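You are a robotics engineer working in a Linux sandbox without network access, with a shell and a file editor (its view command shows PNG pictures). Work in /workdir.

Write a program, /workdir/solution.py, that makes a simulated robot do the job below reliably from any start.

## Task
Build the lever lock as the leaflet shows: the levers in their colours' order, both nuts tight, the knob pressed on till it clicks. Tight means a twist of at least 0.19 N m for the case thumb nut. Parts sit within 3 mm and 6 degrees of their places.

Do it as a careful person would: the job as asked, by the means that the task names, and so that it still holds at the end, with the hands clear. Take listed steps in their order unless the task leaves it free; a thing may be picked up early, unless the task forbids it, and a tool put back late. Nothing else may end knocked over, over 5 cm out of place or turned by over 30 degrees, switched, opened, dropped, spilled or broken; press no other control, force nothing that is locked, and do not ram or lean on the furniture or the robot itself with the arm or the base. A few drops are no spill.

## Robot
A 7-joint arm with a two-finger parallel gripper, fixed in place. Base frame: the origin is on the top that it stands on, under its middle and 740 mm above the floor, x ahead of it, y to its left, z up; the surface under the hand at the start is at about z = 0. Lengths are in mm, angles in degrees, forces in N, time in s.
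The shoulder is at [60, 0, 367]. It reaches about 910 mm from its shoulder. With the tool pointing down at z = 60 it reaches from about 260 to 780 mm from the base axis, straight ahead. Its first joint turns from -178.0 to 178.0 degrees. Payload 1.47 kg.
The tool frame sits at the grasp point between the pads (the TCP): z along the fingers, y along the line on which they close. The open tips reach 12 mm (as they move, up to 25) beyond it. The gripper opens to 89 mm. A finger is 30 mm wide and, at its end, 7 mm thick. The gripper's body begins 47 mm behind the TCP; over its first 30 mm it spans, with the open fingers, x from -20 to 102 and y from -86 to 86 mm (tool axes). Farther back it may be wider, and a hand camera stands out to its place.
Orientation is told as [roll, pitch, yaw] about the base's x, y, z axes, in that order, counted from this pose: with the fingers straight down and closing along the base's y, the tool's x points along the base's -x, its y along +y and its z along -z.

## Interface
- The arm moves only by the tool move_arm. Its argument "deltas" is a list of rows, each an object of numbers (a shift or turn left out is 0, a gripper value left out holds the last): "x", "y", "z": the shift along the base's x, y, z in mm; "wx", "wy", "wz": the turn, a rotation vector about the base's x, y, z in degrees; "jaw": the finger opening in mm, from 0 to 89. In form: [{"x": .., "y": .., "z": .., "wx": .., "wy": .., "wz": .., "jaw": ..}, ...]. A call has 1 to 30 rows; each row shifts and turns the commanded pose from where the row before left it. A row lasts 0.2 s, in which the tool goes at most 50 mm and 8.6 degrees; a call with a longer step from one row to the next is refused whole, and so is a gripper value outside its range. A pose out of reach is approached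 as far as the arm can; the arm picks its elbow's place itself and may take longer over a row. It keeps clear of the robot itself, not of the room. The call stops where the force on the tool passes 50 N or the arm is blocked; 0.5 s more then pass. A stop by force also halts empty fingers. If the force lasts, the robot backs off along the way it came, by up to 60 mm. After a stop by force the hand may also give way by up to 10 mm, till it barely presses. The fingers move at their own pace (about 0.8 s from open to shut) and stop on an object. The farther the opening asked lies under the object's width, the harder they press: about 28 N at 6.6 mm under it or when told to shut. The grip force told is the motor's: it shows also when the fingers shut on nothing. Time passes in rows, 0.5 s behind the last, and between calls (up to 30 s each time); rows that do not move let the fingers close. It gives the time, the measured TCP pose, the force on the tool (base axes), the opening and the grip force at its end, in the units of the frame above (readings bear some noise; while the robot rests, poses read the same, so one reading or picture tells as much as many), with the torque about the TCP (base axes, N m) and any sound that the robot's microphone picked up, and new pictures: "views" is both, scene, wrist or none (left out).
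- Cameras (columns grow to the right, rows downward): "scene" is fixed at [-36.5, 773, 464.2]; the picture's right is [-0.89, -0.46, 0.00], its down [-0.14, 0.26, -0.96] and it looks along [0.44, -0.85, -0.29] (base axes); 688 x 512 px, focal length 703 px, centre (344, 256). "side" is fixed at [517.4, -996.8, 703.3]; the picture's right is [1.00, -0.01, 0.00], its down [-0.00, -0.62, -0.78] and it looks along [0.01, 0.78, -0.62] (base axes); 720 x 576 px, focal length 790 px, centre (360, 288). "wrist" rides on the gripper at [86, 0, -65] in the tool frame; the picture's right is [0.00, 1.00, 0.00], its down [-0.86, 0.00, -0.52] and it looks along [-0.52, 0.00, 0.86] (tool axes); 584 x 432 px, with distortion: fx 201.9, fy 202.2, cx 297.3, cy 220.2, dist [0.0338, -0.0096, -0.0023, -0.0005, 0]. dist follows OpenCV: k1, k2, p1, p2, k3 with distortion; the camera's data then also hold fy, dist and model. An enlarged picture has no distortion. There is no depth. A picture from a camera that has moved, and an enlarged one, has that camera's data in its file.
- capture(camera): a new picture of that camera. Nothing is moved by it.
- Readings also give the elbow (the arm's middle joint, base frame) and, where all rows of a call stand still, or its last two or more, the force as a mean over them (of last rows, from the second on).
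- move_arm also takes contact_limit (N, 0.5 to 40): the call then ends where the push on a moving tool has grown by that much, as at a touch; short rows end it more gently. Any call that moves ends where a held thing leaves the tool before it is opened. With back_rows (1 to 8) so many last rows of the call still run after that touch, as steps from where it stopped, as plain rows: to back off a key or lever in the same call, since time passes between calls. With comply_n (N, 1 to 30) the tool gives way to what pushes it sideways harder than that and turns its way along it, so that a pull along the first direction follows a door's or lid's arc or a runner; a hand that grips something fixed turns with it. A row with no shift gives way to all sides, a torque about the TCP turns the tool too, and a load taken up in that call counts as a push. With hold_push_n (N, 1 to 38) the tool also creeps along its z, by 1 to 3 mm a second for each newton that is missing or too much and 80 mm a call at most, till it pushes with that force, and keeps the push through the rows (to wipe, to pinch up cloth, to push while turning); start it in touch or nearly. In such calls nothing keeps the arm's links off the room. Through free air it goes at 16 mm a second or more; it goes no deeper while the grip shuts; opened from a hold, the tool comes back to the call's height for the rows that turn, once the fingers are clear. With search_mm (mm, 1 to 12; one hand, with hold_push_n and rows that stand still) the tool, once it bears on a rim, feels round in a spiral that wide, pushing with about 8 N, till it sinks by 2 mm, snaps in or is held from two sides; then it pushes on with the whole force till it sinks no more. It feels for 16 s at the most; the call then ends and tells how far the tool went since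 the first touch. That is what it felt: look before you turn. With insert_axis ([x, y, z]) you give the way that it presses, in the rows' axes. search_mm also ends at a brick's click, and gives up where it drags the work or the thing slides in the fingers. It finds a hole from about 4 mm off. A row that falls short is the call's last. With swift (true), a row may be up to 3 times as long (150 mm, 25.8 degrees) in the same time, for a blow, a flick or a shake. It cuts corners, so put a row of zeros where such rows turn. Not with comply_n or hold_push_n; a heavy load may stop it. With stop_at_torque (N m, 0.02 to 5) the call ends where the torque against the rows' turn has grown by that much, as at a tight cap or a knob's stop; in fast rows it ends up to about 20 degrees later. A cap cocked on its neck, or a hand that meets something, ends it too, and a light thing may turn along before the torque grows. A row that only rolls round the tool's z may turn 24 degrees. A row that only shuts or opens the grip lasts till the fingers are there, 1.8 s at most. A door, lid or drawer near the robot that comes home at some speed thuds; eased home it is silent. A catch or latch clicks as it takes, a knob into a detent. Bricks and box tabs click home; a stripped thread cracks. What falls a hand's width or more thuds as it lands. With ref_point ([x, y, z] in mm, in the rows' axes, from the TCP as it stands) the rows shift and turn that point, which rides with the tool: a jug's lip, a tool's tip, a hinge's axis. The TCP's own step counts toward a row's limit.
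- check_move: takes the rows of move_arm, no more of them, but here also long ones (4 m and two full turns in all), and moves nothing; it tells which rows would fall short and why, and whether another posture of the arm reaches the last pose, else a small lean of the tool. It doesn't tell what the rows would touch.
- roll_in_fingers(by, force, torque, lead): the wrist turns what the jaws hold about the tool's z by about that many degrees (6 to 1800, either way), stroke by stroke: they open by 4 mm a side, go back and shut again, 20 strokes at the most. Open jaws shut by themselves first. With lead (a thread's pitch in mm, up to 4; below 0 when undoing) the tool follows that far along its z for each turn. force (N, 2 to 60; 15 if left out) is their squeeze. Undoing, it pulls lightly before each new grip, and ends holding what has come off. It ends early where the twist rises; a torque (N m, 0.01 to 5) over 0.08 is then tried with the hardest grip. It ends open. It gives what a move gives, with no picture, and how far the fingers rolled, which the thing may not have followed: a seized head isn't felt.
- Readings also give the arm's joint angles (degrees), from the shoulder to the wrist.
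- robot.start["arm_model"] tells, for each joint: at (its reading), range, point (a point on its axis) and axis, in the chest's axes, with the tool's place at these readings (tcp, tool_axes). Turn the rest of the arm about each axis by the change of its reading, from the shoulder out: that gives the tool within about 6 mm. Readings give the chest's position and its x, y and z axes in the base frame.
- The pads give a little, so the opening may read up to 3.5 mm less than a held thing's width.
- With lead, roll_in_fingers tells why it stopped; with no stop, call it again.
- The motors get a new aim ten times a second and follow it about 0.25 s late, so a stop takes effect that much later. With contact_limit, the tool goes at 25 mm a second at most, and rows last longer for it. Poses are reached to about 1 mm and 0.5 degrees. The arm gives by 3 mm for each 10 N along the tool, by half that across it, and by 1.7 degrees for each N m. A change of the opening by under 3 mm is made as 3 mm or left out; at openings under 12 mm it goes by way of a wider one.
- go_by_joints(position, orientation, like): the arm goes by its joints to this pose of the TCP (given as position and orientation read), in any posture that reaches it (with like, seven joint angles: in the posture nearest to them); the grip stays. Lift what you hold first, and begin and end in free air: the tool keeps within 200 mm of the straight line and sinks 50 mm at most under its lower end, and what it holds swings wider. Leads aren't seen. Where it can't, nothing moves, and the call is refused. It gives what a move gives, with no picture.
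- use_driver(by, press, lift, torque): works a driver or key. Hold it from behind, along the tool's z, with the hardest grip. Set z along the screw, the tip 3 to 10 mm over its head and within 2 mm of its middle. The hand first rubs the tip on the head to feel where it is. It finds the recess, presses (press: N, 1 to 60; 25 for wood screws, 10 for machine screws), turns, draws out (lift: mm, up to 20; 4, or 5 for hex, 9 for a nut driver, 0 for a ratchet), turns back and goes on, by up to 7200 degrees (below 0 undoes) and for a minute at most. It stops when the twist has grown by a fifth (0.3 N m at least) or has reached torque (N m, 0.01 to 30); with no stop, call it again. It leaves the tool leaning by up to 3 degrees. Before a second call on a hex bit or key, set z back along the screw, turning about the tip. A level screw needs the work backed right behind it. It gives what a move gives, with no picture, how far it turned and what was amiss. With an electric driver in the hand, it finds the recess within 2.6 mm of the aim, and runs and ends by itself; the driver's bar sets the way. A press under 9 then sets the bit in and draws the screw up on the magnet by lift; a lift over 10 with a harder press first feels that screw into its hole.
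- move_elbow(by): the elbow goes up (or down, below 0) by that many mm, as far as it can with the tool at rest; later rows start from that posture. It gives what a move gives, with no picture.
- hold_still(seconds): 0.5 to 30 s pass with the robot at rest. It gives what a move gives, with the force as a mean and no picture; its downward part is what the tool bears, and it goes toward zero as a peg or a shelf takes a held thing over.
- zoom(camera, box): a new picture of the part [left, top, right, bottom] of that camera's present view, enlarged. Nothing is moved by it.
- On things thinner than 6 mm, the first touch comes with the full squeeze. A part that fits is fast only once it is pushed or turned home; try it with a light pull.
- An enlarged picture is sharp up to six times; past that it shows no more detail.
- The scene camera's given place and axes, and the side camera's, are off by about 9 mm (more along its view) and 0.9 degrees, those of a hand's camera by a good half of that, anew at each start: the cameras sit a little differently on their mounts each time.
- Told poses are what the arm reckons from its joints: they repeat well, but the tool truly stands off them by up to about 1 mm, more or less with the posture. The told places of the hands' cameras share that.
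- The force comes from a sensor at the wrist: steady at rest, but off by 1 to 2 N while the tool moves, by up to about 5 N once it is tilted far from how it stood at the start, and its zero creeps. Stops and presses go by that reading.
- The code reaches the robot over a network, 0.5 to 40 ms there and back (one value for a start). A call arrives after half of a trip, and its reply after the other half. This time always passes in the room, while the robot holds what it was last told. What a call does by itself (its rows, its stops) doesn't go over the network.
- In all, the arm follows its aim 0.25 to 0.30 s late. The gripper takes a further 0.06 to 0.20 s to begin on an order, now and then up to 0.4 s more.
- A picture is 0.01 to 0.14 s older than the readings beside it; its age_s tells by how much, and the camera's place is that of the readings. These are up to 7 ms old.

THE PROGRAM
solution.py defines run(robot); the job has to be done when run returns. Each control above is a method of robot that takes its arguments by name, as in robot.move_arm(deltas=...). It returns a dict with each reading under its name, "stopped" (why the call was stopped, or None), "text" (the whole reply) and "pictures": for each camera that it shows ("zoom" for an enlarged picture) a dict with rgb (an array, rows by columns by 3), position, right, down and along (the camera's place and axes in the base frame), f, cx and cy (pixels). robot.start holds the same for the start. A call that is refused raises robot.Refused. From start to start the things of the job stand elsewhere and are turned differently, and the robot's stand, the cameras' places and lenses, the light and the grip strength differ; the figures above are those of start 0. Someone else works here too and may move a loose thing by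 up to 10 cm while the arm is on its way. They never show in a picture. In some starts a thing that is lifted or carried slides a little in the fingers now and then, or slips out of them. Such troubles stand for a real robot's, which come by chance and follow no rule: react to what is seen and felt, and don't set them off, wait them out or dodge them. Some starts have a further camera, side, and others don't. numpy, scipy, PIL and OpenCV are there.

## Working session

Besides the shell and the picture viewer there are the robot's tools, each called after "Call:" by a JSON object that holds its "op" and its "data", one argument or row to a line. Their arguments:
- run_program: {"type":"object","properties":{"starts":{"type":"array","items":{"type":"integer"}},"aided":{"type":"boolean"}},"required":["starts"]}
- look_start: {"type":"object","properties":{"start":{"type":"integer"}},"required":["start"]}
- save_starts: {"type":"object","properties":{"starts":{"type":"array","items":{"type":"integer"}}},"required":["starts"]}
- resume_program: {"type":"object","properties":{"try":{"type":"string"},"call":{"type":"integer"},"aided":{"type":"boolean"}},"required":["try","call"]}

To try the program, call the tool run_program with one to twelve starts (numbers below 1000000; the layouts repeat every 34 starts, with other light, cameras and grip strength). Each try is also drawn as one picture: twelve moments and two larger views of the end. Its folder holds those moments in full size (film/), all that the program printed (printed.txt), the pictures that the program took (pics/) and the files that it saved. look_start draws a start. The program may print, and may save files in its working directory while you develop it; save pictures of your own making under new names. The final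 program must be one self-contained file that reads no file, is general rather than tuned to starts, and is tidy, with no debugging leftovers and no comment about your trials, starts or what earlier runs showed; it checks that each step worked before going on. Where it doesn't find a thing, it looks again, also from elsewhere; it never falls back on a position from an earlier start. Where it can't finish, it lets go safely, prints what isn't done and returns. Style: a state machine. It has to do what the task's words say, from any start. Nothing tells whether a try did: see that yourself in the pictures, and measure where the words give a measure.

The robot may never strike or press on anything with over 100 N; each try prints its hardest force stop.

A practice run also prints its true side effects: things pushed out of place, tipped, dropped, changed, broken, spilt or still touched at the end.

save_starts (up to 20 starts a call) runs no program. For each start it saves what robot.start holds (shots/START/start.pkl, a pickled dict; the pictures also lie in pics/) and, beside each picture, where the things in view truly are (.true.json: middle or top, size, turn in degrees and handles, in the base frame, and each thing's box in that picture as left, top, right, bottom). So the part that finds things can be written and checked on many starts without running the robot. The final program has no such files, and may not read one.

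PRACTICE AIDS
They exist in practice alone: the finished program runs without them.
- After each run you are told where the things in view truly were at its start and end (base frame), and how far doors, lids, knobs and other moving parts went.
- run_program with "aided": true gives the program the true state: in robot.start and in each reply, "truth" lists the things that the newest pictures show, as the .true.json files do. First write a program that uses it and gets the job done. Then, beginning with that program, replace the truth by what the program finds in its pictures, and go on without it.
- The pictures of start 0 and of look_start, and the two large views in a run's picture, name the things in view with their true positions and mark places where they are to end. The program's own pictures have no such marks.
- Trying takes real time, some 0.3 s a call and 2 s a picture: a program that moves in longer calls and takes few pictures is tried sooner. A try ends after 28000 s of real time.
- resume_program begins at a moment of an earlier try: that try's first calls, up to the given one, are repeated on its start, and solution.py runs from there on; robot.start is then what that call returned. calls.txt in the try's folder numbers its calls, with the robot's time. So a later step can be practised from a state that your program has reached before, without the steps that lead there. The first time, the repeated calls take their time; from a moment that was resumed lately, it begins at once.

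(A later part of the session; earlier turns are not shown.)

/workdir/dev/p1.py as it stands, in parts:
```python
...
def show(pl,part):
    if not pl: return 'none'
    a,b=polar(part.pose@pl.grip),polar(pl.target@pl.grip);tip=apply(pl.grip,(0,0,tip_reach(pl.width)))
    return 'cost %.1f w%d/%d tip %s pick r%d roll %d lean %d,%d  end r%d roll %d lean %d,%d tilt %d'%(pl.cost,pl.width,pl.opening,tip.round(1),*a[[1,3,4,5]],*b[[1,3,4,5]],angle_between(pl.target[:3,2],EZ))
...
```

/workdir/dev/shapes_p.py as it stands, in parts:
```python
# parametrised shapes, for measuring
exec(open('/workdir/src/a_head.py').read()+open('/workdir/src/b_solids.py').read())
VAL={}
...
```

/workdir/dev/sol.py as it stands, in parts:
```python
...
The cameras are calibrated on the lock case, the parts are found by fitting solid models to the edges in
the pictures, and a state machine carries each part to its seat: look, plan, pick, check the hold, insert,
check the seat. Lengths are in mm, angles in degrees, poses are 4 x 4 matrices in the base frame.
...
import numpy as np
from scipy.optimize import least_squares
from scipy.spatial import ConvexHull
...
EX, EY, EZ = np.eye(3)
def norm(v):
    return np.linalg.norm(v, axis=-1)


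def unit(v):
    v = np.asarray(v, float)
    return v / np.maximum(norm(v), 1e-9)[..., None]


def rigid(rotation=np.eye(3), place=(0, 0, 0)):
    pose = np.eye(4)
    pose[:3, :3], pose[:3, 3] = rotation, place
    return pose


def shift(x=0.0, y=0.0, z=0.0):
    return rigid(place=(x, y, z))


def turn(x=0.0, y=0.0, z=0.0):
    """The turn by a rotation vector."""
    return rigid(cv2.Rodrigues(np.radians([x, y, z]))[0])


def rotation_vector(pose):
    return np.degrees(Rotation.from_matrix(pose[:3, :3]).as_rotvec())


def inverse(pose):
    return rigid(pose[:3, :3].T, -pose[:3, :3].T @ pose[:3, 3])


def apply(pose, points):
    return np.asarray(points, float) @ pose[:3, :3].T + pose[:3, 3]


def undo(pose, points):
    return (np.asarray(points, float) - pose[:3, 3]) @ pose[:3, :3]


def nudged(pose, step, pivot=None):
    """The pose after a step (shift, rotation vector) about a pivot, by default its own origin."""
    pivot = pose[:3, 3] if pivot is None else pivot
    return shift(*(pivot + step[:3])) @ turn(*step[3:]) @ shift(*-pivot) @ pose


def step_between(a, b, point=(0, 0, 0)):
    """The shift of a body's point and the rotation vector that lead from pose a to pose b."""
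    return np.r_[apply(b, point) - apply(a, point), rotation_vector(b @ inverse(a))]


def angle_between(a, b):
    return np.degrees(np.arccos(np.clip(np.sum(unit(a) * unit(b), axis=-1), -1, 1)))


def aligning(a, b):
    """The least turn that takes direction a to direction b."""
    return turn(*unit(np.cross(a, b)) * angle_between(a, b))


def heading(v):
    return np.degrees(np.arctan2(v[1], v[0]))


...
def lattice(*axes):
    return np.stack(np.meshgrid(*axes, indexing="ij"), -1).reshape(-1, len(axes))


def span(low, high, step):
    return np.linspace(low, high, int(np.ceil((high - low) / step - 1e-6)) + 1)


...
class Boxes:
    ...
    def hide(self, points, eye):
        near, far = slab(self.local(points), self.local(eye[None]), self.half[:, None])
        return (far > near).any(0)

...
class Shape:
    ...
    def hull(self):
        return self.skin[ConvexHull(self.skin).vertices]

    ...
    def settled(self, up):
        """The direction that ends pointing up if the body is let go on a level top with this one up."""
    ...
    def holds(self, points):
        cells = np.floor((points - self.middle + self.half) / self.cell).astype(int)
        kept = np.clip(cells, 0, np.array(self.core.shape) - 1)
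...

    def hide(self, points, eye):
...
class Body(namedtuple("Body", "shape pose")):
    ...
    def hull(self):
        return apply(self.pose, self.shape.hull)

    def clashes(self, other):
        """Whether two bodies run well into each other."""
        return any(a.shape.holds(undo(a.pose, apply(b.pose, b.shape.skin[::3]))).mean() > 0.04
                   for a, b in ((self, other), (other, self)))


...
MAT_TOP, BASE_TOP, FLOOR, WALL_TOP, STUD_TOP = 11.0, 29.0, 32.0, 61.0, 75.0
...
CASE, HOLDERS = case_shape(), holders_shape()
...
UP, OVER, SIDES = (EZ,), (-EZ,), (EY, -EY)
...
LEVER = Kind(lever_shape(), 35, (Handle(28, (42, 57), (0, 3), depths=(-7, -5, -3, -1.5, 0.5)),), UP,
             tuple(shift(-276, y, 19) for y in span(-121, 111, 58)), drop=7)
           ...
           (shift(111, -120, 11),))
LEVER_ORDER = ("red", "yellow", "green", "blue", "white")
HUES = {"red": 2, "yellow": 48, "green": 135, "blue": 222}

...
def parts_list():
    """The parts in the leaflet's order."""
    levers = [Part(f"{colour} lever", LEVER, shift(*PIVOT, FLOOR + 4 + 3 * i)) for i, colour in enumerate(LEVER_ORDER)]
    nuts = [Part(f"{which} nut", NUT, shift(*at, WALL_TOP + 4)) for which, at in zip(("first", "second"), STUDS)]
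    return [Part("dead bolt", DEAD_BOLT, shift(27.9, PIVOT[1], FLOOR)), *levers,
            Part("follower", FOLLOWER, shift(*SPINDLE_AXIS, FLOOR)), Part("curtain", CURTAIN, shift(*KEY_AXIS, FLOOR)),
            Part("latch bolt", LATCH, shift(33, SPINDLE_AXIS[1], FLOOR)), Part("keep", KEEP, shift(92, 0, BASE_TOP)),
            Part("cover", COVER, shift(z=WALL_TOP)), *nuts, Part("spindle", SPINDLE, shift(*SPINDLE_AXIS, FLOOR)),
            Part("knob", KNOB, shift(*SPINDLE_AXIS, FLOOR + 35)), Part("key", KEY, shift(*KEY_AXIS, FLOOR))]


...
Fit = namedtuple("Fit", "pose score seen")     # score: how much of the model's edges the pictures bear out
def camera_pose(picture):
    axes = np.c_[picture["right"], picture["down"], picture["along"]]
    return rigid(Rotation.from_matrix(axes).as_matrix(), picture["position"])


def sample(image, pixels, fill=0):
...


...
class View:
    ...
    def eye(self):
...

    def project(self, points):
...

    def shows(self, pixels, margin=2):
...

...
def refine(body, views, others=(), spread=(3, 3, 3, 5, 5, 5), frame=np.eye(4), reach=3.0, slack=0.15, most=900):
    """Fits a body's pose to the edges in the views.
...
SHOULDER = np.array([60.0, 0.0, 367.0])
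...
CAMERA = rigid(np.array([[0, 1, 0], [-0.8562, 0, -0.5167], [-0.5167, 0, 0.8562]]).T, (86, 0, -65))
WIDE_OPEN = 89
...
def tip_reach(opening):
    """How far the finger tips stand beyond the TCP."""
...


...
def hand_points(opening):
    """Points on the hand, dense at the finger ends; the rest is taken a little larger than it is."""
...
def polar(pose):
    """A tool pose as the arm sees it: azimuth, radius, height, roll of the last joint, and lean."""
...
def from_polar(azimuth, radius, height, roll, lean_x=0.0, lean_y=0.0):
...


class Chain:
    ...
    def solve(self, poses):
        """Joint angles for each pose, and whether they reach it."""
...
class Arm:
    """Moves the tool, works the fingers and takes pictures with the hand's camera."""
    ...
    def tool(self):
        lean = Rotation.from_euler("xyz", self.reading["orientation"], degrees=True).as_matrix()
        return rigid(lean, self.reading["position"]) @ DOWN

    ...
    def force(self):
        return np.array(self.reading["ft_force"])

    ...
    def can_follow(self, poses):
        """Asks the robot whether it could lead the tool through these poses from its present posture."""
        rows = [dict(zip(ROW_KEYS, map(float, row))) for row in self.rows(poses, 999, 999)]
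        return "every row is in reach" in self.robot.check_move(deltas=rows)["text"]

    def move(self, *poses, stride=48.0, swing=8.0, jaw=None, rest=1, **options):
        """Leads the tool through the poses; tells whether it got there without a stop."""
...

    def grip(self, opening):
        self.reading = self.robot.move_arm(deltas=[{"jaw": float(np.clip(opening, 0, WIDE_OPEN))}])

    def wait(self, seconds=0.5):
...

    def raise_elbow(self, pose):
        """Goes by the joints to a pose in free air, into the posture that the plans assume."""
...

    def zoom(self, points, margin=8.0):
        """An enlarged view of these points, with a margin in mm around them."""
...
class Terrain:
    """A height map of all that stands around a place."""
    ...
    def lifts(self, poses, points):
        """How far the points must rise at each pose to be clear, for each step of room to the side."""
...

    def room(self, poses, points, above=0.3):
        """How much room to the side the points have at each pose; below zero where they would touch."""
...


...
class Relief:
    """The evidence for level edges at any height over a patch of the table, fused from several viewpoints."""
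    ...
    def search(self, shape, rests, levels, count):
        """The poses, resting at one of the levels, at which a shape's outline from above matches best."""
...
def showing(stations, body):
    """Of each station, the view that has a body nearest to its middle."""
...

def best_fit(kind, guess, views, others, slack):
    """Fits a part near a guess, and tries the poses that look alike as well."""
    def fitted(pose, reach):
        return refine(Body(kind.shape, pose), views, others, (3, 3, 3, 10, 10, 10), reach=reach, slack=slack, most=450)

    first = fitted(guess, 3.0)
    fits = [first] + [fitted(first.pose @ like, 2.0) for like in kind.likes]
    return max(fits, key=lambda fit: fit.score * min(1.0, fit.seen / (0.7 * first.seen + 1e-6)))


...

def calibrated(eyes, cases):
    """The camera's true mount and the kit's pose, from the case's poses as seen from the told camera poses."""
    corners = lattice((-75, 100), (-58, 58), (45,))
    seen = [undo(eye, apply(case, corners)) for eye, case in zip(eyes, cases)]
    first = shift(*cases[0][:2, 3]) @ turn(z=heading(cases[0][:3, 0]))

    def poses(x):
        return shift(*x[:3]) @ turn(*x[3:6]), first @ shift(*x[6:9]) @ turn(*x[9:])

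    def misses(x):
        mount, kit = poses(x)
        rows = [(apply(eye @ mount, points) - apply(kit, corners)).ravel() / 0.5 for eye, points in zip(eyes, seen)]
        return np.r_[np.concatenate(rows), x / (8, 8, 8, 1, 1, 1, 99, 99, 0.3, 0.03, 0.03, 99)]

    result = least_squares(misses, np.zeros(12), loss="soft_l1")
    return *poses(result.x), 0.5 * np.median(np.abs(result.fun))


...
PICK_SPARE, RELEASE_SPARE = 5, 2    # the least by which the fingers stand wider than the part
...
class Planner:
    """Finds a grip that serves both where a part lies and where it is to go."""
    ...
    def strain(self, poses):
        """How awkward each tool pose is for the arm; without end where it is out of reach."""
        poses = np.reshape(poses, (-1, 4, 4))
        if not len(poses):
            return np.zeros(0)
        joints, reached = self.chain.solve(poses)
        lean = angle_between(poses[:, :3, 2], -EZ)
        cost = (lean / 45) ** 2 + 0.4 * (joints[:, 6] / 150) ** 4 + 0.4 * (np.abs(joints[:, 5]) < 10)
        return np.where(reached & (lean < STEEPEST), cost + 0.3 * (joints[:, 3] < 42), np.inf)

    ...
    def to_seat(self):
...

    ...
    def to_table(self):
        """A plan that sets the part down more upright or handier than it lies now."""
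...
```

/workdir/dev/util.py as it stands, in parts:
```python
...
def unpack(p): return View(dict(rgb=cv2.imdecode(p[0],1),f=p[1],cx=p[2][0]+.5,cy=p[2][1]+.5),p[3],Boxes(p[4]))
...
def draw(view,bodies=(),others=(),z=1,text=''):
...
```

View /workdir/dev/s.png

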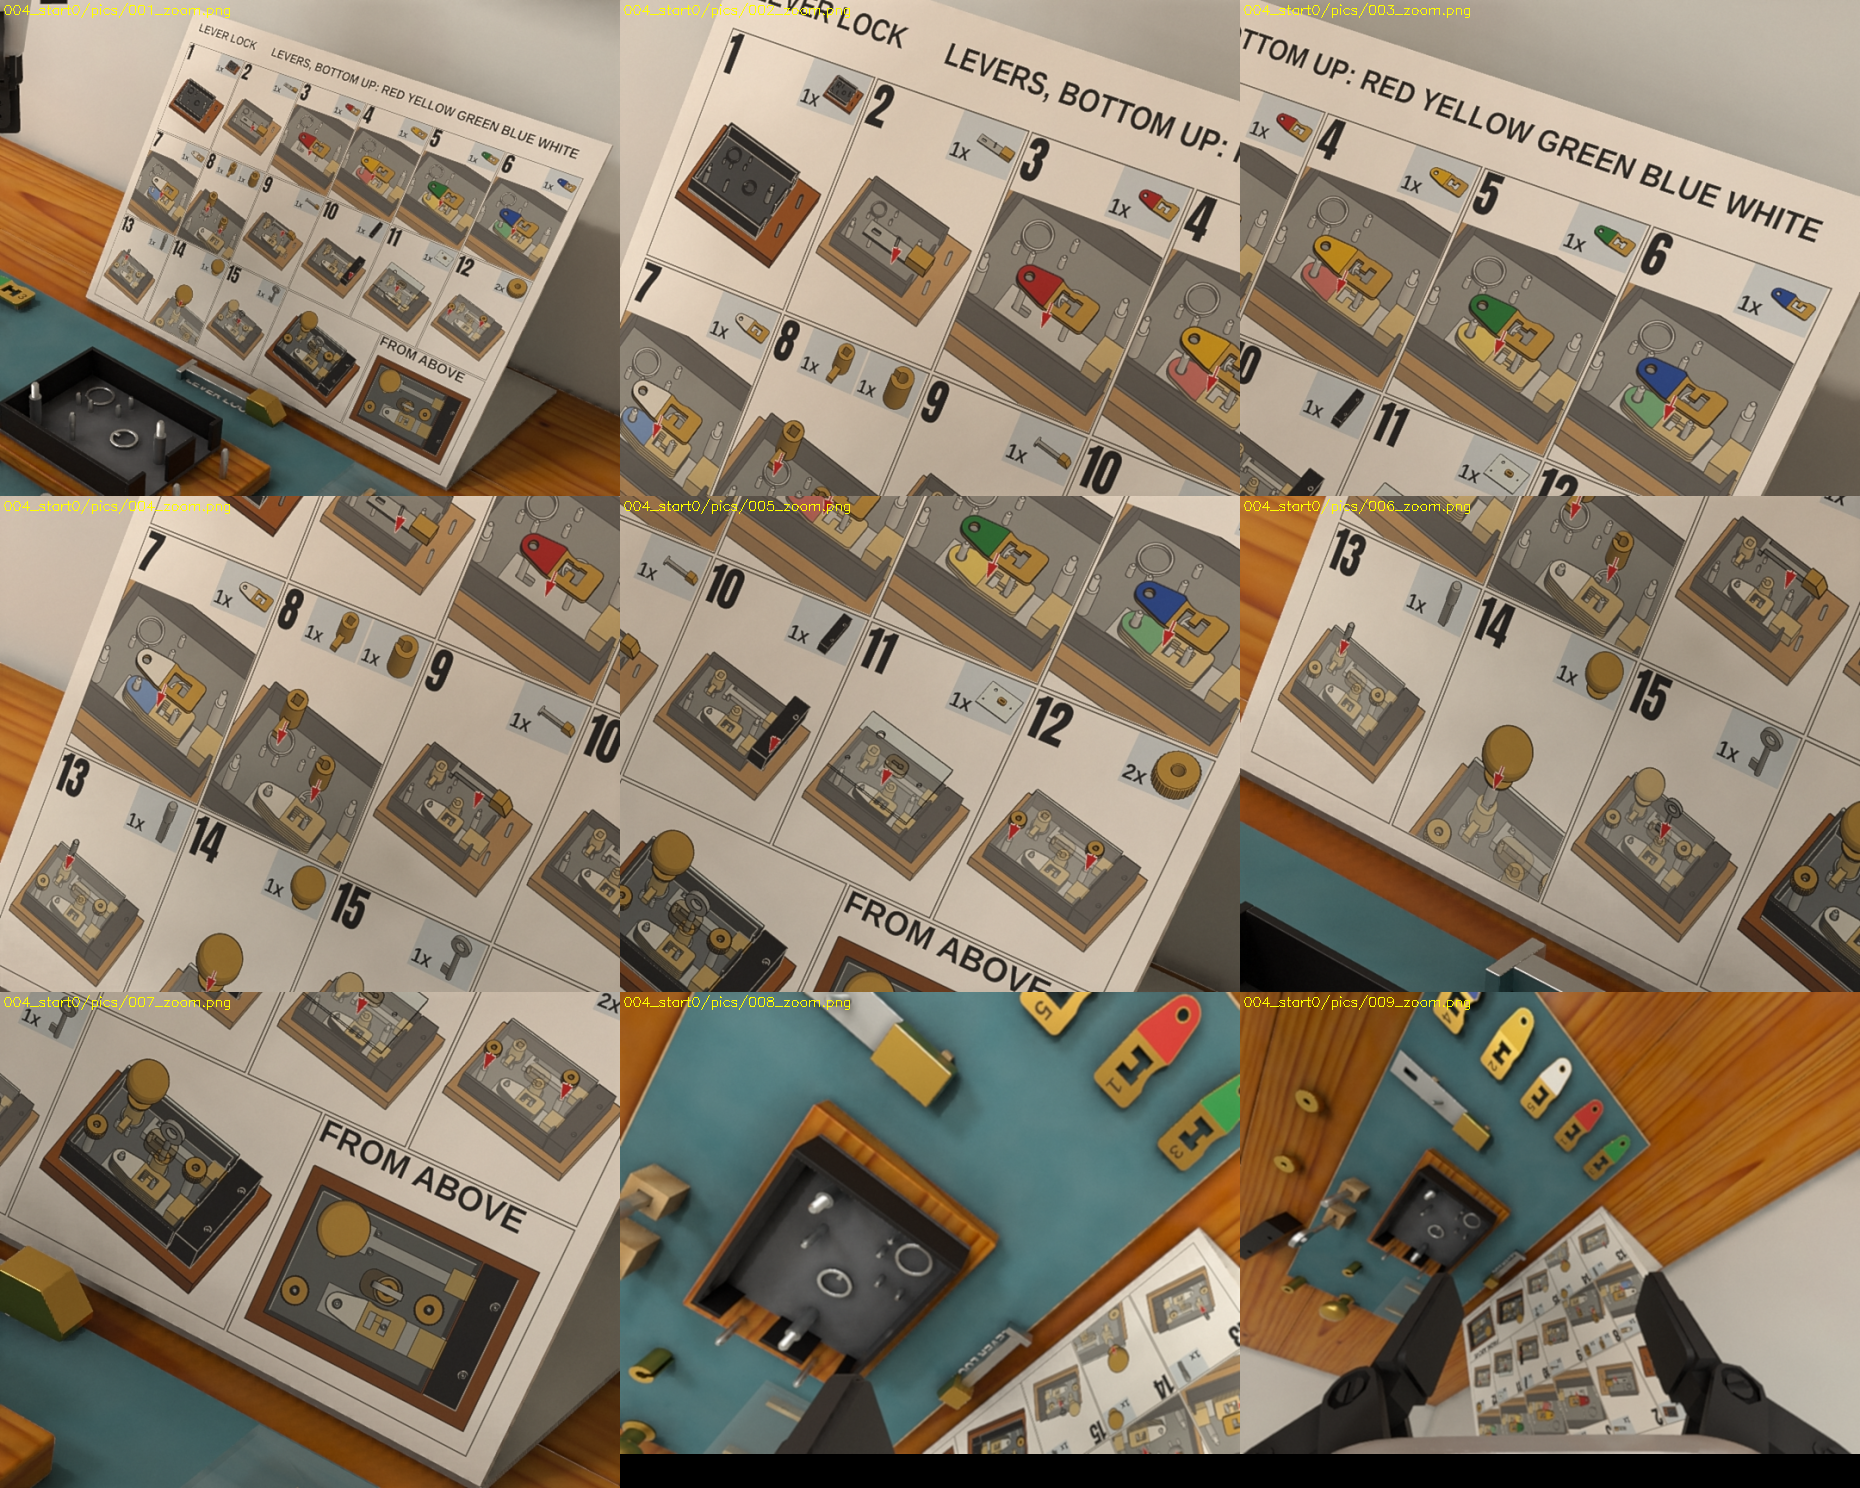

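```bash
cd /workdir; cat > src/i_work.py <<'EOF'


# ---------------------------------------------------------------------------------- moving and looking about

HEADROOM = 58       # nothing that may have been moved unseen stands higher than this


class Failure(Exception):
    """A step did not work."""


def raised(pose, height):
    return shift(z=height) @ pose


def withdrawn(tool, distance):
    """A tool pose drawn back the steepest way that keeps the pads in their planes."""
    return shift(*distance * unit(EZ - tool[2, 1] * tool[:3, 1])) @ tool


class Worker:
    """Travels and looks, clear of everything that is known to stand around."""

    def __init__(self, robot):
        self.arm = Arm(robot)
        self.kit = None
        self.parts = parts_list()
        self.part = None            # the part in work
        self.held = None            # its pose in the tool's frame while the fingers hold it

    def bodies(self, without=None):
        fixed = [] if self.kit is None else [Body(CASE, self.kit), Body(HOLDERS, self.kit)]
        return fixed + [part.body for part in self.parts if part is not without and part.pose is not None]

    def overall(self):
        terrain = Terrain(self.kit, self.bodies(None if self.held is None else self.part), 400 * EX, 900, 2.0)
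        terrain.heights[1:-1, 1:-1] = np.maximum(terrain.heights[1:-1, 1:-1], HEADROOM - 10)
        return terrain

    def outline(self, opening=None):
        """Points on the hand and on what it holds, in the tool's frame."""
        points = hand_points(round(max(self.arm.opening, opening or 0)))
        return points if self.held is None else np.vstack([points, apply(self.held, self.part.kind.shape.skin)])

    @staticmethod
    def route(start, goal, terrain, points):
        """Poses that lead up from start, round the shoulder at a safe height, and down to the goal."""
        a, b = polar(start), polar(goal)
        count = 2 + int(max(norm(goal[:3, 3] - start[:3, 3]) / 12, norm((b - a)[3:]) / 5))
        way = np.linspace(a, b, count)
        rise = terrain.lifts([from_polar(*at) for at in way], points)[:, -1] + 10
        way[:, 2] = np.maximum(way[:, 2], np.max((way[:, 2] + rise)[rise > 0], initial=0))
        return [from_polar(*at) for at in way[np.linspace(0, count - 1, min(2 + count // 6, 9)).astype(int)]] + [goal]

    def travel(self, goal, then=(), jaw=None):
        """Goes to a pose in free air if the arm can, and can then go on through further poses."""
        arm, terrain, points = self.arm, self.overall(), self.outline(jaw)
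        path = self.route(arm.aim, goal, terrain, points)
        if not arm.can_follow(path + list(then)):
            hub = from_polar(polar(arm.aim)[0], 480, 300, np.clip(polar(arm.aim)[3], -120, 120))
            if norm(step_between(arm.aim, hub)) > 20:
                arm.move(*self.route(arm.aim, hub, terrain, points), stride=25)
                if arm.reading["stopped"] and norm(arm.force) > 20:
                    raise Failure("the arm was stopped on its way")
            arm.raise_elbow(from_polar(polar(goal)[0], 480, 320, np.clip(polar(goal)[3], -120, 120)))
            path = self.route(arm.aim, goal, terrain, points)
            if not arm.can_follow(path + list(then)):
                return False
        if not arm.move(*path, jaw=jaw, rest=2, stride=48 if self.held is None else 30):
            raise Failure("the arm was stopped on its way")
        return True

    def viewpoints(self, point, distance):
        """Tool poses that the arm can take to look at a point, and their lines of sight."""
        poses, sights = [], []
        for roll, lean, slant in lattice(range(-135, 136, 45), (-16, 0, 18, 36), np.radians((10, 26))):
            axes = from_polar(heading(point - SHOULDER), 0, 0, roll, 0, -lean)[:3, :3]
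            sights.append(axes @ (-np.sin(slant), 0, np.cos(slant)))
            poses.append(rigid(axes, point - distance * sights[-1] - axes @ CAMERA[:3, 3]))
        poses, sights = np.array(poses), np.array(sights)
        good = self.arm.chain.solve(poses)[1] & (self.overall().room(poses, hand_points(WIDE_OPEN), 10) >= 10)
        return poses[good], sights[good]

    def face(self, point, distances, preference):
        """Goes to the viewpoint that the preference, a cost of its polar pose and line of sight, likes best."""
        options, roll = [], polar(self.arm.aim)[3]
        for distance in distances:
            options += [(preference(polar(pose), sight) + abs(polar(pose)[3] - roll) / 20 + distance / 4, pose, sight)
                        for pose, sight in zip(*self.viewpoints(point, distance))]
        for _, pose, sight in sorted(options, key=lambda option: option[0])[:6]:
            if self.travel(pose, jaw=WIDE_OPEN):
                return sight
        return None

    def overview(self, point, distance=330, tile=85):
        """Four views that together show the table around a point from above."""
        if self.face(point, (distance,), lambda at, sight: angle_between(sight, -EZ)) is None:
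            return []
        across, along = unit(self.arm.tool[:3, 1] * (1, 1, 0)), unit(np.cross(self.arm.tool[:3, 1], EZ))
        return [self.arm.zoom(point + 1.35 * tile * a * across + tile * b * along, 1.1 * tile)
                for a, b in lattice((-1, 1), (-1, 1))]

    def close_ups(self, body, count, margin):
        """Close views of a body from several sides."""
        views, sights = [], []

        def preference(at, sight):
            apart = min([angle_between(sight, other) for other in sights] + [45])
            return max(angle_between(sight, -EZ), 25) - 2 * apart

        for _ in range(count):
            sight = self.face(body.middle, (165, 200, 250), preference)
            if sight is not None:
                sights.append(sight)
                views.append(self.arm.zoom(body.hull, margin))
        return views

    def examine(self, kind, pose, others):
        """Looks closely at the place where a part is thought to be; tells its best fit there and the views."""
        body = Body(kind.shape, pose)
        views = self.close_ups(body, 3, 16)
        if not views:
            return Fit(pose, 0.0, 0.0), views
        place = undo(self.kit, body.middle)
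        relief = Relief([[view] for view in views], place[:2] - 22, place[:2] + 22, self.kit)
        level = max(body.hull[:, 2].min() - self.kit[2, 3], 0)
        guesses = [pose] + [found for up in kind.rests for found in relief.search(kind.shape, (up,), (level,), 1)]
        return best_fit(kind, guesses, views, others, self.kit, 0.2), views

    def grope(self, goal, limit=3.0, stride=1.2):
        """A slow move that ends at a touch; tells whether it got to the goal, and the force that it met."""
        before = self.arm.force
        for _ in range(3):
            arrived = self.arm.move(goal, stride=stride, swing=2, contact_limit=limit, rest=2)
            if self.held is not None and not self.holding():
                raise Failure(f"the {self.part.name} slipped out of the fingers")
            if arrived or norm(self.arm.force - before) > 0.4 * limit:
                break
        return arrived, self.arm.force - before

    def holding(self):
        return self.arm.opening > 2

    def check_hold(self):
        """Finds how the part sits in the fingers by now."""
        arm, shape = self.arm, self.part.kind.shape
        guess = Body(shape, arm.tool @ self.held)
        view = arm.zoom(guess.hull, 8)
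        fit = fit_in_hand(guess, view, self.bodies(self.part), arm.tool)
        self.held = inverse(arm.tool) @ fit.pose
        return fit

    def check_kit(self, point):
        """The kit's pose as it shows from where the hand is now, near one of its points."""
        arm = self.arm
        view = arm.zoom(point, 50)
        others = self.bodies(self.part)[2:] + [Body(self.part.kind.shape, arm.tool @ self.held)]
        fit = refine(Body(CASE, self.kit), [view], others, (0.5, 0.5, 0.25, 0.03, 0.03, 0.08), reach=1.4, most=4000)
        return fit.pose if fit.score > 0.25 else self.kit
EOF
cat > src/j_job.py <<'EOF'


# ------------------------------------------------------------------------------------------------ the job

SURE, LIKELY = 0.5, 0.4     # the scores from which a part counts as seen: from afar, and from close by
TRIES = 12                  # how often one part may be begun


class Job(Worker):
    """The state machine: each state does one step, checks it and returns the next state."""

    def __init__(self, robot):
        super().__init__(robot)
        self.plan = self.planner = None
        self.surveys = self.tries = 0
        self.mirages = []       # bodies that a close look did not bear out

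    def start(self):
        self.arm.raise_elbow(from_polar(polar(self.arm.tool)[0], 450, 380, 0))
        return self.find_case

    def find_case(self):
        here = polar(self.arm.aim)[0]
        for radius in (470, 650):
            for azimuth in sorted(range(-70, 71, 28), key=lambda a: abs(a - here)):
                point = from_polar(azimuth, radius, 0, 0)[:3, 3]
                views = self.overview(point, 450, 110)
                if not views:
                    continue
                relief = Relief([views], point[:2] - 220, point[:2] + 220, np.eye(4))
                for pose in relief.search(CASE, UP, (MAT_TOP,), 3):
                    fit = refine(Body(CASE, pose), views, spread=(5, 5, 10, 1, 1, 4), reach=5, slack=0.4)
                    if fit.score > 0.3 and fit.seen > 300:
                        self.kit = fit.pose
                        return self.calibrate
        raise Failure("the lock case was not found")

    def calibrate(self):
        """Looks at the case from many sides to learn where it stands and how the camera sits on the hand."""
        eyes, cases, miss = [], [], np.inf
        for roll, lean in ((0, 0), (45, 18), (135, 0), (90, -16), (-45, 18), (-135, 0), (-90, 18), (0, -16)):
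            point = apply(self.kit, (10, 0, 45))
            if self.face(point, (210,), lambda at, sight: abs(at[3] - roll) + 2 * abs(at[5] + lean)) is None:
                continue
            view = self.arm.zoom(apply(self.kit, lattice((-70, 100), (-55, 55), (50,))), 2)
            fit = max((refine(Body(CASE, self.kit), [view], spread=(6, 6, 6, 1, 1, 1), reach=reach, most=2000)
                       for reach in (2, 5, 12)), key=lambda fit: fit.score)
            if fit.score > 0.3:
                eyes.append(view.pose @ inverse(self.arm.mount))
                cases.append(eyes[-1] @ inverse(view.pose) @ fit.pose)
                self.arm.mount, self.kit, miss = calibrated(eyes, cases)
        if len(eyes) < 4 or miss > 0.5:
            self.kit, self.arm.mount = None, np.eye(4)
            raise Failure("the views of the case do not agree")
        return self.survey

    def survey(self):
        """Looks over the whole work place, each time from other spots, and finds all the loose parts."""
        aside = apply(turn(z=140 * self.surveys), (45 * min(self.surveys, 2), 0, 0))
        spots = [aside + (x, y, 0) for x, y in ((-170, 10), (-150, -190), (50, -190), (40, 10), (240, 10), (250, -180))]
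        stations = [views for spot in spots if (views := self.overview(apply(self.kit, spot)))]
        self.surveys += 1
        loose = [part for part in self.parts if not part.done]
        fixed = self.bodies()[:2] + [part.body for part in self.parts if part.done]
        sightings = sight_parts(loose, stations, fixed, self.kit)
        for part in loose:
            part.pose = None
        self.identify(loose, sightings, stations)
        return self.next_part

    def identify(self, loose, sightings, stations):
        """Takes the best sightings that do not get in each other's way; looks closer at the doubtful ones."""
        doubts = 0
        for kind, fit in sightings:
            body = Body(kind.shape, fit.pose)
            part = next((part for part in loose if part.kind is kind and part.pose is None), None)
            if part is None or any(body.clashes(other) for other in self.bodies()[2:]):
                continue
            if any(other.shape is body.shape and norm(other.middle - body.middle) < 8 for other in self.mirages):
                continue
            if fit.score < SURE:
                doubts += 1
                if doubts > 12:
                    break
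                fit, _ = self.examine(kind, fit.pose, self.bodies())
                if fit.score < LIKELY:
                    self.mirages.append(body)
                    continue
            part.pose = fit.pose
        sort_levers([part for part in loose if part.kind is LEVER], stations)

    def next_part(self):
        part = next((part for part in self.parts if not part.done), None)
        if part is None:
            return self.finish
        self.tries = self.tries + 1 if part is self.part else 0
        self.part = part
        if self.tries >= TRIES:
            return self.finish
        return self.survey if part.pose is None else self.inspect

    def inspect(self):
        part = self.part
        fit, _ = self.examine(part.kind, part.pose, self.bodies(part))
        if fit.score < LIKELY:
            return self.survey
        part.pose = fit.pose
        self.planner = Planner(self.arm.chain, self.kit, self.bodies(part), part)
        return self.choose_grip

    def choose_grip(self):
        """Plans to take the part to its seat or, where no grip does for that, to set it down more handily."""
        self.plan = self.planner.to_seat()
        if self.plan is None or self.plan.cost > 5:
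            self.plan = self.planner.to_table() or self.plan
        if self.plan is None or len(self.planner.refused) > 8:
            raise Failure(f"no grip was found for the {self.part.name}")
        return self.approach

    def approach(self):
        """Goes over the part and looks whether it still lies as it did."""
        arm, part, plan = self.arm, self.part, self.plan
        grip, end = part.pose @ plan.grip, plan.target @ plan.grip
        points, terrain = hand_points(round(plan.opening)), self.overall()
        hover = withdrawn(grip, 25)
        hover = raised(hover, max(terrain.lifts([hover], points)[0, -1] + 10, 0))
        onward = [withdrawn(grip, 25), grip] + self.route(grip, end, terrain, points)
        if not self.travel(hover, onward, plan.opening):
            self.planner.refused.append(grip)
            return self.choose_grip
        view = arm.zoom(part.body.hull, 6)
        fit = refine(part.body, [view], self.bodies(part), (0.7, 0.7, 0.3, 0.3, 0.3, 1.5), reach=2)
        if fit.score < 0.7 * LIKELY:
            return self.next_part
        part.pose = fit.pose
        return self.pick

    def pick(self):
        arm, part, plan = self.arm, self.part, self.plan
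        grip = part.pose @ plan.grip
        if self.grope(withdrawn(grip, 25), 4, 5)[0] and not self.grope(grip, 3, 2)[0]:
            arm.move(withdrawn(arm.aim, 1))
        if norm(grip[:3, 3] - arm.tool[:3, 3]) > 2.5:
            raise Failure(f"the fingers met something on their way to the {part.name}")
        arm.grip(0)
        arm.wait()
        if not -4.5 < arm.opening - plan.width < 1.5:
            raise Failure(f"the fingers did not close on the {part.name}")
        self.held = inverse(arm.tool) @ part.pose
        return self.lift

    def lift(self):
        rise = self.planner.around.lifts([self.arm.aim], self.outline())[0, -3]
        if not self.grope(raised(self.arm.aim, np.clip(rise, 0, 60) + 12), 25, 5)[0]:
            raise Failure(f"the {self.part.name} is stuck")
        self.check_hold()
        return self.carry

    def carry(self):
        """Brings the part over the place where it is to go."""
        target = self.plan.target @ inverse(self.held)
        hover = raised(target, self.overall().lifts([target], self.outline())[0, -1] + 10)
        if not self.travel(hover, [target]):
            raise Failure(f"the {self.part.name} cannot be brought to its place")
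        return self.insert if self.plan.seating else self.set_down

    def set_down(self):
        self.check_hold()
        target = self.plan.target @ inverse(self.held)
        if self.grope(raised(target, 8), 4, 4)[0]:
            self.grope(raised(target, -2))
        return self.release

    def insert(self):
        """Lowers the part into its seat; where it is held up, gives way or tries again a little aside."""
        arm, part = self.arm, self.part
        seat = inverse(self.kit) @ self.plan.target
        terrain = Terrain(self.kit, self.bodies(part), self.plan.target[:3, 3])
        hand = hand_points(round(self.plan.width + RELEASE_SPARE))
        self.check_hold()
        for aside in SEARCH:
            goal = self.plan.target @ inverse(self.held)
            entry = max(terrain.lifts([goal], self.outline())[0, -4], 0) + 2.5
            self.grope(raised(arm.aim, max(entry + goal[2, 3] - arm.aim[2, 3], 0)), 15, 3)
            self.grope(raised(goal, entry), 4, 4)
            self.check_hold()
            kit = self.check_kit(self.plan.target[:3, 3])
            goal = kit @ shift(*aside) @ seat @ inverse(self.held)
            fall = np.clip(terrain.lifts([self.plan.target @ inverse(self.held)], hand)[0, 2] + 0.8, -1, part.kind.drop)
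            arm.settle(raised(goal, entry))
            if self.slide_down(goal[2, 3] + fall) < 2:
                return self.release
        raise Failure(f"the {part.name} does not go into its seat")

    def slide_down(self, height):
        """Lowers the tool to a height, giving way to the side; tells how far it stays above it."""
        arm = self.arm
        before = arm.force
        for _ in range(5):
            if self.grope(raised(arm.aim, height - arm.aim[2, 3]), 2.5)[0]:
                break
            aside = (arm.force - before) * (1, 1, 0)
            if norm(aside) < 1 or arm.tool[2, 3] - height < 1.5:
                break
            arm.move(shift(*unit(aside) * min(0.2 + norm(aside) / 7, 0.7) + 0.4 * EZ) @ arm.aim)
        return arm.tool[2, 3] - height

    def release(self):
        arm, part = self.arm, self.part
        part.pose, self.held = arm.tool @ self.held, None
        self.let_go()
        if not self.plan.seating:
            part.pose = at_rest(part.body)
            return self.next_part
        return self.verify

    def let_go(self):
        """Opens the fingers as far as there is room and draws them back."""
        arm = self.arm
        terrain = Terrain(self.kit, self.bodies(self.part), arm.tool[:3, 3])
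        openings = [round(self.plan.width + spare) for spare in (12, 8, 6, 4, RELEASE_SPARE)]
        roomy = [opening for opening in openings if terrain.room([arm.tool], hand_points(opening), -1.5)[0] >= 1]
        arm.grip(max((roomy + openings[-1:])[0], 12))
        arm.wait()
        self.grope(withdrawn(arm.aim, 30), 8, 3)
        arm.move(raised(arm.aim, 25))

    def verify(self):
        """Looks whether the part sits in its seat."""
        part = self.part
        seated = Body(part.kind.shape, self.plan.target)
        views = [self.arm.zoom(seated.hull, 10)]
        fit = fit_in_seat(seated, views, self.bodies(part))
        part.pose = fit.pose
        part.done = fit.score > 0.7 * LIKELY and norm(part.body.hull - seated.hull).max() < 2.2
        return self.next_part

    def recover(self, failure):
        """Frees the hand after a step that failed."""
        print(failure)
        return self.finish

    def finish(self):
        self.arm.move(raised(self.arm.aim, 100))
        missing = [part.name for part in self.parts if not part.done]
        print("Not done: " + ", ".join(missing) if missing else "The lock is built.")


SEARCH = [(0, 0)] * 2 + [apply(turn(z=angle), (radius, 0, 0))[:2] for radius, count in ((0.6, 6), (1.2, 8))
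                         for angle in np.arange(count) * 360 / count]


def run(robot):
    job = Job(robot)
    state = job.start
    while state:
        try:
            state = state()
        except (Failure, robot.Refused) as failure:
            state = job.recover(failure)
EOF
rm src/i_job.py
python3 - <<'EOF'
import re
p='/workdir/src/g_find.py';s=open(p).read()
a=s.index('def best_fit');b=s.index('def calibrated')
s=s[:a]+'''def at_rest(body):
    """The pose in which a body comes to lie if it is let go on a level top."""
    up = body.pose[:3, :3] @ body.shape.settled(body.pose[2, :3])
    pose = nudged(body.pose, np.r_[0, 0, 0, rotation_vector(aligning(up, EZ))], body.middle)
    return shift(z=body.hull[:, 2].min() - apply(pose, body.shape.hull)[:, 2].min()) @ pose


def best_fit(kind, guesses, views, others, kit, slack):
    """The best fit of a part near any of the guesses or their look-alikes; it favours one that lies flat."""
    def fitted(pose, reach, spread=(3, 3, 3, 10, 10, 10)):
        return refine(Body(kind.shape, pose), views, others, spread, reach=reach, slack=slack, most=450)

    def best(fits):
        most = max(fit.seen for fit in fits) + 1e-6
        return max(fits, key=lambda fit: fit.score * min(1.0, fit.seen / (0.6 * most)))

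    fit = best([fitted(guess, 3.0) for guess in guesses])
    fit = best([fit] + [fitted(fit.pose @ like, 2.0) for like in kind.likes])
    up = min(kind.rests, key=lambda up: angle_between(up, fit.pose[2, :3]))
    if np.abs(up).max() < 1 or angle_between(up, fit.pose[2, :3]) > 8:
        return fit
    upright = rotation_vector(aligning(fit.pose[:3, :3] @ up, EZ))
    flat = nudged(fit.pose, np.r_[0, 0, 0, upright], apply(fit.pose, kind.shape.middle))
    foot = apply(flat, kind.shape.hull)[:, 2].min() - kit[2, 3]
    level = min((0, MAT_TOP, *(home[2, 3] for home in kind.homes)), key=lambda level: abs(level - foot))
    flat = fitted(shift(z=level - foot) @ flat, 2.5, (3, 3, 0.3, 0.15, 0.15, 10))
    return flat if flat.score > fit.score - 0.04 else fit


def sight_parts(parts, stations, fixed, kit):
    """All the fits of these parts' kinds that the views of a survey offer, the best first."""
    relief, sightings = Relief(stations, (-320, -320), (430, 160), kit), []
    for kind in dict.fromkeys(part.kind for part in parts):
        alike = [part for part in parts if part.kind is kind]
        levels = (0, MAT_TOP, *{home[2, 3] for home in kind.homes})
        guesses = [kit @ home for home in kind.homes] + [part.pose for part in alike if part.pose is not None]
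        for guess in guesses + relief.search(kind.shape, kind.rests, levels, 4 + len(alike)):
            views = showing(stations, Body(kind.shape, guess))
            if views:
                sightings.append((kind, best_fit(kind, [guess], views, fixed, kit, 0.3)))
    return sorted((pair for pair in sightings if pair[1].score > 0.25), key=lambda pair: -pair[1].score)


def paint_of(pose, views):
    """The shares of red, green and blue in the colour at a lever's round end."""
    spots = apply(pose, lattice(span(8, 19, 1), span(-6, 6, 1), (3,)))
    colours = [sample(view.rgb, view.project(spots)[None])[0] for view in views
               if view.shows(view.project(spots)).all() and not view.screens.hide(spots, view.eye).any()]
    colour = np.median(np.vstack(colours + [np.ones(3)]), axis=0) + 1
    return colour / colour.sum()


def sort_levers(levers, stations):
    """Deals the poses found for levers out among the levers by their colours."""
    poses = [lever.pose for lever in levers if lever.pose is not None]
    seen = np.reshape([paint_of(pose, showing(stations, Body(LEVER.shape, pose))) for pose in poses], (-1, 1, 3))
    wanted = np.reshape([PAINTS[lever.name.split()[0]] for lever in levers], (-1, 3))
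    for lever in levers:
        lever.pose = None
    for found, number in zip(*linear_sum_assignment(np.square(seen - wanted).sum(2))):
        levers[number].pose = poses[found]


def fit_in_hand(guess, view, others, tool):
    """Fits a held part: where it is expected, or else where it may have slid to between the pads."""
    fit = refine(guess, [view], others, (0.4, 0.5, 0.3, 1, 1, 2), tool, reach=1.4)
    slid = [refine(Body(guess.shape, pose), [view], others, (2, 0.5, 2, 1, 6, 3), tool, reach=3)
            for pose in (guess.pose, shift(z=-4) @ guess.pose)]
    slid = max(slid, key=lambda fit: fit.score)
    return slid if slid.score > fit.score + 0.06 else fit


def fit_in_seat(seated, views, others):
    """Fits a part that has been let go at its seat: there, or else held up above it."""
    fit = refine(seated, views, others, (0.6, 0.6, 0.3, 0.5, 0.5, 3), reach=1.5)
    high = [refine(Body(seated.shape, shift(z=height) @ seated.pose), views, others, (1, 1, 2, 5, 5, 4), reach=3)
            for height in (0, 3, 6, 10)]
    high = max(high, key=lambda fit: fit.score)
    return high if high.score > fit.score + 0.06 else fit


'''+s[b:]
open(p,'w').write(s)
p='/workdir/src/a_head.py';s=open(p).read()
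s=s.replace('import least_squares','import least_squares, linear_sum_assignment');open(p,'w').write(s)
p='/workdir/src/c_models.py';s=open(p).read()
s=s.replace('''LEVER_ORDER = ("red", "yellow", "green", "blue", "white")
HUES = {"red": 2, "yellow": 48, "green": 135, "blue": 222}''','''PAINTS = {"red": (0.64, 0.19, 0.17), "yellow": (0.48, 0.39, 0.13), "green": (0.21, 0.53, 0.26),
          "blue": (0.18, 0.28, 0.54), "white": (0.36, 0.33, 0.31)}      # the levers from the bottom up''').replace('enumerate(LEVER_ORDER)','enumerate(PAINTS)');open(p,'w').write(s)
p='/workdir/src/e_arm.py';s=open(p).read()
s=s.replace('''    def grip(self, opening):''','''    def settle(self, pose):
        """Goes to a pose nearby."""
        self.move(pose, stride=3, swing=2, rest=2)

    def grip(self, opening):''');open(p,'w').write(s)
p='/workdir/src/h_plan.py';s=open(p).read()
s=s.replace("cost = (lean / 45) ** 2 + 0.4 *","cost = lean / 90 + (lean / 50) ** 2 + 0.4 *");open(p,'w').write(s)
p='/workdir/src/b_solids.py';s=open(p).read()
s=s.replace('''        return any(a.shape.holds(''','''        if norm(self.middle - other.middle) > self.shape.radius + other.shape.radius:
            return False
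        return any(a.shape.holds(''');open(p,'w').write(s)
EOF
cat > dev/t_log.py <<'EOF'
# ---- development tail: logs states and calls, saves overlays and resumable states
import pickle,time,traceback,os
STOP=globals().get('STOP');RESUME=globals().get('RESUME');LOG=open('log.txt','w');CALLS=[0];JOB=[None]
def log(*a): print(*a,file=LOG,flush=True)
def r1(v,n=1): return str(np.round(np.asarray(v,float),n).tolist()).replace(', ',' ')
def pack(v): return (cv2.imencode('.jpg',v.rgb,[1,97])[1],v.f,v.centre,v.pose,v.screens.items)
class Spy:
    def __init__(s,r): s.r=r;s.start=r.start;s.Refused=r.Refused
    def __getattr__(s,n):
        def call(**k):
            CALLS[0]+=1;o=getattr(s.r,n)(**k)
            if n=='check_move':
                if 'every row is in reach' not in o['text']: log('    #%d CHECK'%CALLS[0],o['text'][:200])
            elif n!='zoom':
                j=JOB[0];d=k.get('deltas',[]);tot=[sum(r.get(a,0) for r in d) for a in 'xyz']
                p=undo(j.kit,o['position']) if j.kit is not None else o['position']
                log('    #%d t%.0f %s n%d d%s %s-> %s F%s M%s w%.1f'%(CALLS[0],o['time_s'],n[:6],len(d),r1(tot),''.join('%s=%s '%(a[:7],b) for a,b in k.items() if a not in('deltas','position','orientation','like')),r1(p),r1(o['ft_force']),r1(o['wrist_torque'],2),o['width']),o['stopped'] or '',*['%s:%s'%(a,b) for a,b in o.items() if a not in s.start and a not in('stopped','text','pictures','truth') and 'mean' not in a])
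            return o
        return call
FITS=[]
def spy_fit(name):
    f=globals()[name]
    def g(*a,**k):
        o=f(*a,**k);j=JOB[0]
        if name=='best_fit':
            if a[5]>.25: return o
            body,views,others=Body(a[0].shape,a[1][0]),a[2],a[3]
        else: body,views,others=a[0],a[1] if isinstance(a[1],list) else [a[1]],a[2]
        fr=a[3] if name=='fit_in_hand' else j.kit
        d=step_between(body.pose,o.pose,body.shape.middle);d=np.r_[d[:3]@fr[:3,:3],d[3:]@fr[:3,:3]]
        log('  F%d %s %s score %.2f seen %d moved %s at %s tilt %.1f'%(len(FITS),name,j.part and j.part.name,o.score,o.seen,r1(d),r1(apply(inverse(j.kit)@o.pose,body.shape.middle)),angle_between(o.pose[:3,2],EZ)))
        shapes=[CASE,HOLDERS]+[p.kind.shape for p in j.parts]
        pickle.dump((name,shapes.index(body.shape),body.pose,o,[pack(v) for v in views],[(shapes.index(b.shape),b.pose) for b in others],fr,j.kit) if 0 else (name,shapes.index(body.shape),body.pose,tuple(o),[pack(v) for v in views],[(shapes.index(b.shape),b.pose) for b in others],fr,j.kit),open('F%d.pkl'%len(FITS),'wb'));FITS.append(1)
        return o
    globals()[name]=g
for n in('best_fit','fit_in_hand','fit_in_seat'): spy_fit(n)
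_ck=Worker.check_kit
def ck(s,p):
    o=_ck(s,p);log('  kit moved',r1((apply(o,undo(s.kit,p))-p)@s.kit[:3,:3],2),'(none)' if o is s.kit else '');return o
Worker.check_kit=ck
_sp=sight_parts
def sight_parts(parts,stations,fixed,kit):
    o=_sp(parts,stations,fixed,kit);pickle.dump((kit,None,[[pack(v) for v in s] for s in stations]),open('survey%d.pkl'%JOB[0].surveys,'wb'))
    for k in dict.fromkeys(p.kind for p in parts): log('  sight',[p.name for p in parts if p.kind is k][0],' '.join('%.2f@%d,%d'%(f.score,*undo(kit,Body(k.shape,f.pose).middle)[:2]) for kk,f in o if kk is k)[:150])
    return o
def run(robot):
    robot=Spy(robot);job=JOB[0]=Job(robot);state=job.start;states={};t0=time.time();trail=[]
    if RESUME:
        CALLS[0],job.kit,job.arm.mount,P,job.surveys=pickle.loads(RESUME);state=job.next_part
        for p,(q,d) in zip(job.parts,P): p.pose,p.done=q,d
        job.arm.lens=job.arm.lens
    while state:
        n=state.__name__
        if n=='next_part':
            states[CALLS[0]]=pickle.dumps((CALLS[0],job.kit,job.arm.mount,[(p.pose,p.done) for p in job.parts],job.surveys));pickle.dump(states,open('states.pkl','wb'))
            if STOP and any(p.done and p.name==STOP for p in job.parts): state=job.finish;continue
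        log('==',n,job.part and job.part.name,'call',CALLS[0],'real %d'%(time.time()-t0))
        if n=='approach':
            pl=job.plan;a,b=polar(job.part.pose@pl.grip),polar(pl.target@pl.grip)
            log('  plan %s cost %.1f w%d/%d tip %s pick r%d roll %d lean %d,%d  end r%d roll %d lean %d,%d tilt %d'%('seat' if pl.seating else 'TABLE',pl.cost,pl.width,pl.opening,r1(apply(pl.grip,(0,0,tip_reach(pl.width)))),*a[[1,3,4,5]],*b[[1,3,4,5]],angle_between(pl.target[:3,2],EZ)))
        try: state=state()
        except (Failure,robot.Refused) as f:
            log('!! FAILURE',f);state=job.recover(f)
        except Exception: log(traceback.format_exc());print(traceback.format_exc()[-600:]);break
EOF
cat > dev/build.py <<'EOF'
# build.py [VAR=value ...] [resume=RUNDIR:CALL] [tail.py ...]
import glob,sys,pickle
src=''.join(open(f).read() for f in sorted(glob.glob('/workdir/src/*.py')))
open('/workdir/dev/sol.py','w').write(src)
for f in sys.argv[1:]:
    if f.startswith('resume='):
        d,c=f[7:].split(':');src+='\nRESUME=%r\n'%pickle.load(open(glob.glob('/workdir/runs/%s*/states.pkl'%d)[0],'rb'))[int(c)]
    elif '=' in f: src+='\n%s=%r\n'%tuple(f.split('=',1))
    else: src+='\n\n'+open('/workdir/dev/'+f).read()
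open('/workdir/solution.py','w').write(src)
compile(src,'solution.py','exec');print(len(src.splitlines()),'lines')
EOF
cat > dev/show.py <<'EOF'
# show.py RUN F1 F2 ... : overlays of logged fits -> s.png
from util import *
SH=[CASE,HOLDERS]+[p.kind.shape for p in parts_list()]
def load(run,n):
    name,i,guess,fit,views,others,fr,kit=pickle.load(open(glob.glob(f'/workdir/runs/{run}*/F{n}.pkl')[0],'rb'))
    return name,Body(SH[i],guess),Fit(*fit),[unpack(v) for v in views],[Body(SH[k],p) for k,p in others],fr,kit
def grid(ims,cols,w,out='/workdir/dev/s.png'):
    ims=[cv2.resize(i,(w,int(w*.74)),interpolation=cv2.INTER_AREA) for i in ims];ims+=[ims[0]*0]*(-len(ims)%cols)
    cv2.imwrite(out,np.vstack([np.hstack(ims[i:i+cols]) for i in range(0,len(ims),cols)]))
if __name__=='__main__':
    ims=[]
    for n in sys.argv[2:]:
        run=sys.argv[1]
        if '/' in n: run,n=n.split('/')
        n,*k=n.split(':');name,b,fit,views,others,fr,kit=load(run,n)
        for v in ([views[int(k[0])]] if k else views): ims.append(draw(v,[Body(b.shape,fit.pose)],others,1,'%s F%s %.2f'%(run,n,fit.score)))
    grid(ims,*((2,584) if len(ims) in(2,4) else (3,520) if len(ims)<10 else (4,420)))
EOF
python3 dev/build.py "STOP=cover" t_log.py; cd dev; python3 - <<'EOF'
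from util import *
for s in (0,22):
    K,S,_=survey(s);t=time.time();parts=parts_list()
    o=sight_parts(parts,S,[Body(CASE,K),Body(HOLDERS,K)],K);print(time.time()-t)
    for k in dict.fromkeys(p.kind for p in parts): print([p.name for p in parts if p.kind is k][0],' '.join('%.2f@%d,%d/%d'%(f.score,*undo(K,Body(k.shape,f.pose).middle)[:2],angle_between(f.pose[:3,2],EZ)) for kk,f in o if kk is k)[:150])
    print([paint_of(K@h,showing(S,Body(LEVER.shape,K@h))).round(2) for h in LEVER.homes])
EOF
```

```text
1811 lines
14.983274221420288
dead bolt 0.72@-149,-81/0 0.72@-149,-81/0 0.40@-150,-93/169 0.40@-150,-69/170 0.39@-148,-121/7 0.38@-150,-55/171
red lever 0.68@-252,112/6 0.68@-252,111/6 0.64@-251,53/0 0.64@-251,53/0 0.60@-251,-4/0 0.60@-251,-4/0 0.56@-251,-62/0 0.56@-251,-62/0 0.54@-256,53/8 0.53@-251,-
follower 0.62@334,-129/0 0.52@326,-137/0 0.47@326,-121/0 0.35@-149,-132/89 0.34@-150,-55/90
curtain 0.63@208,-64/0 0.51@-148,-135/93 0.45@-228,-9/72 0.33@-236,-9/91 0.31@-237,-118/93
latch bolt 0.59@23,139/0 0.38@-153,-121/95 0.33@-154,-104/95 0.31@-154,-91/96 0.26@-153,-79/95
keep 0.66@245,-199/0 0.38@-147,-102/93 0.36@-147,-112/93 0.35@-147,-81/94 0.31@-146,-94/94
cover 0.59@238,70/0 0.59@238,70/0
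first nut 0.69@-28,-208/0 0.65@83,-209/0 0.39@-274,-62/15 0.35@-160,-126/99 0.26@-272,-4/17
spindle 0.56@46,-120/0 0.32@-247,-129/84 0.32@-222,-130/92 0.30@-246,3/87 0.30@-247,-71/95 0.27@-221,-71/92
knob 0.49@322,-44/0
key 0.55@111,-119/0
[array([0.21, 0.3 , 0.5 ]), array([0.49, 0.4 , 0.11]), array([0.35, 0.34, 0.32]), array([0.6 , 0.21, 0.19]), array([0.23, 0.51, 0.26])]
16.216601610183716
dead bolt 0.67@-148,-81/0 0.67@-148,-81/0 0.41@-149,-91/4 0.39@-150,-69/170 0.36@-149,-120/173 0.33@-150,-55/171
red lever 0.66@-251,111/3 0.66@-251,111/3 0.64@-251,53/0 0.64@-251,53/0 0.56@-251,-4/0 0.56@-251,-4/0 0.54@-251,-62/0 0.54@-251,-62/0 0.54@-254,52/0 0.48@-251,-
follower 0.56@221,-74/0 0.40@229,-66/0 0.39@213,-66/179 0.34@-149,-132/79
curtain 0.60@45,-123/86 0.59@166,-69/0 0.45@-154,-131/84 0.43@-144,-131/95 0.28@-237,-118/91
latch bolt 0.65@-149,70/0 0.33@-153,44/90 0.32@-154,-94/94 0.28@-154,-121/98 0.26@-144,44/90
keep 0.56@249,-195/90 0.36@-147,-83/85 0.34@-146,-94/85 0.34@-146,-112/95 0.32@-146,-102/95
cover 0.58@238,70/1 0.58@238,70/1 0.45@254,79/3
first nut 0.61@-53,-253/0 0.61@-103,-117/0 0.44@-151,49/98 0.38@-156,-130/85 0.33@-274,-4/14 0.29@-150,31/90
spindle 0.53@46,-119/0 0.43@-149,49/94 0.40@-149,64/96 0.33@-157,-114/88 0.28@-246,4/95 0.25@27,133/100
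knob 0.46@286,-54/0
key 0.49@111,-119/0 0.26@35,141/91
[array([0.22, 0.29, 0.49]), array([0.49, 0.39, 0.12]), array([0.36, 0.34, 0.31]), array([0.57, 0.23, 0.2 ]), array([0.24, 0.5 , 0.26])]
```

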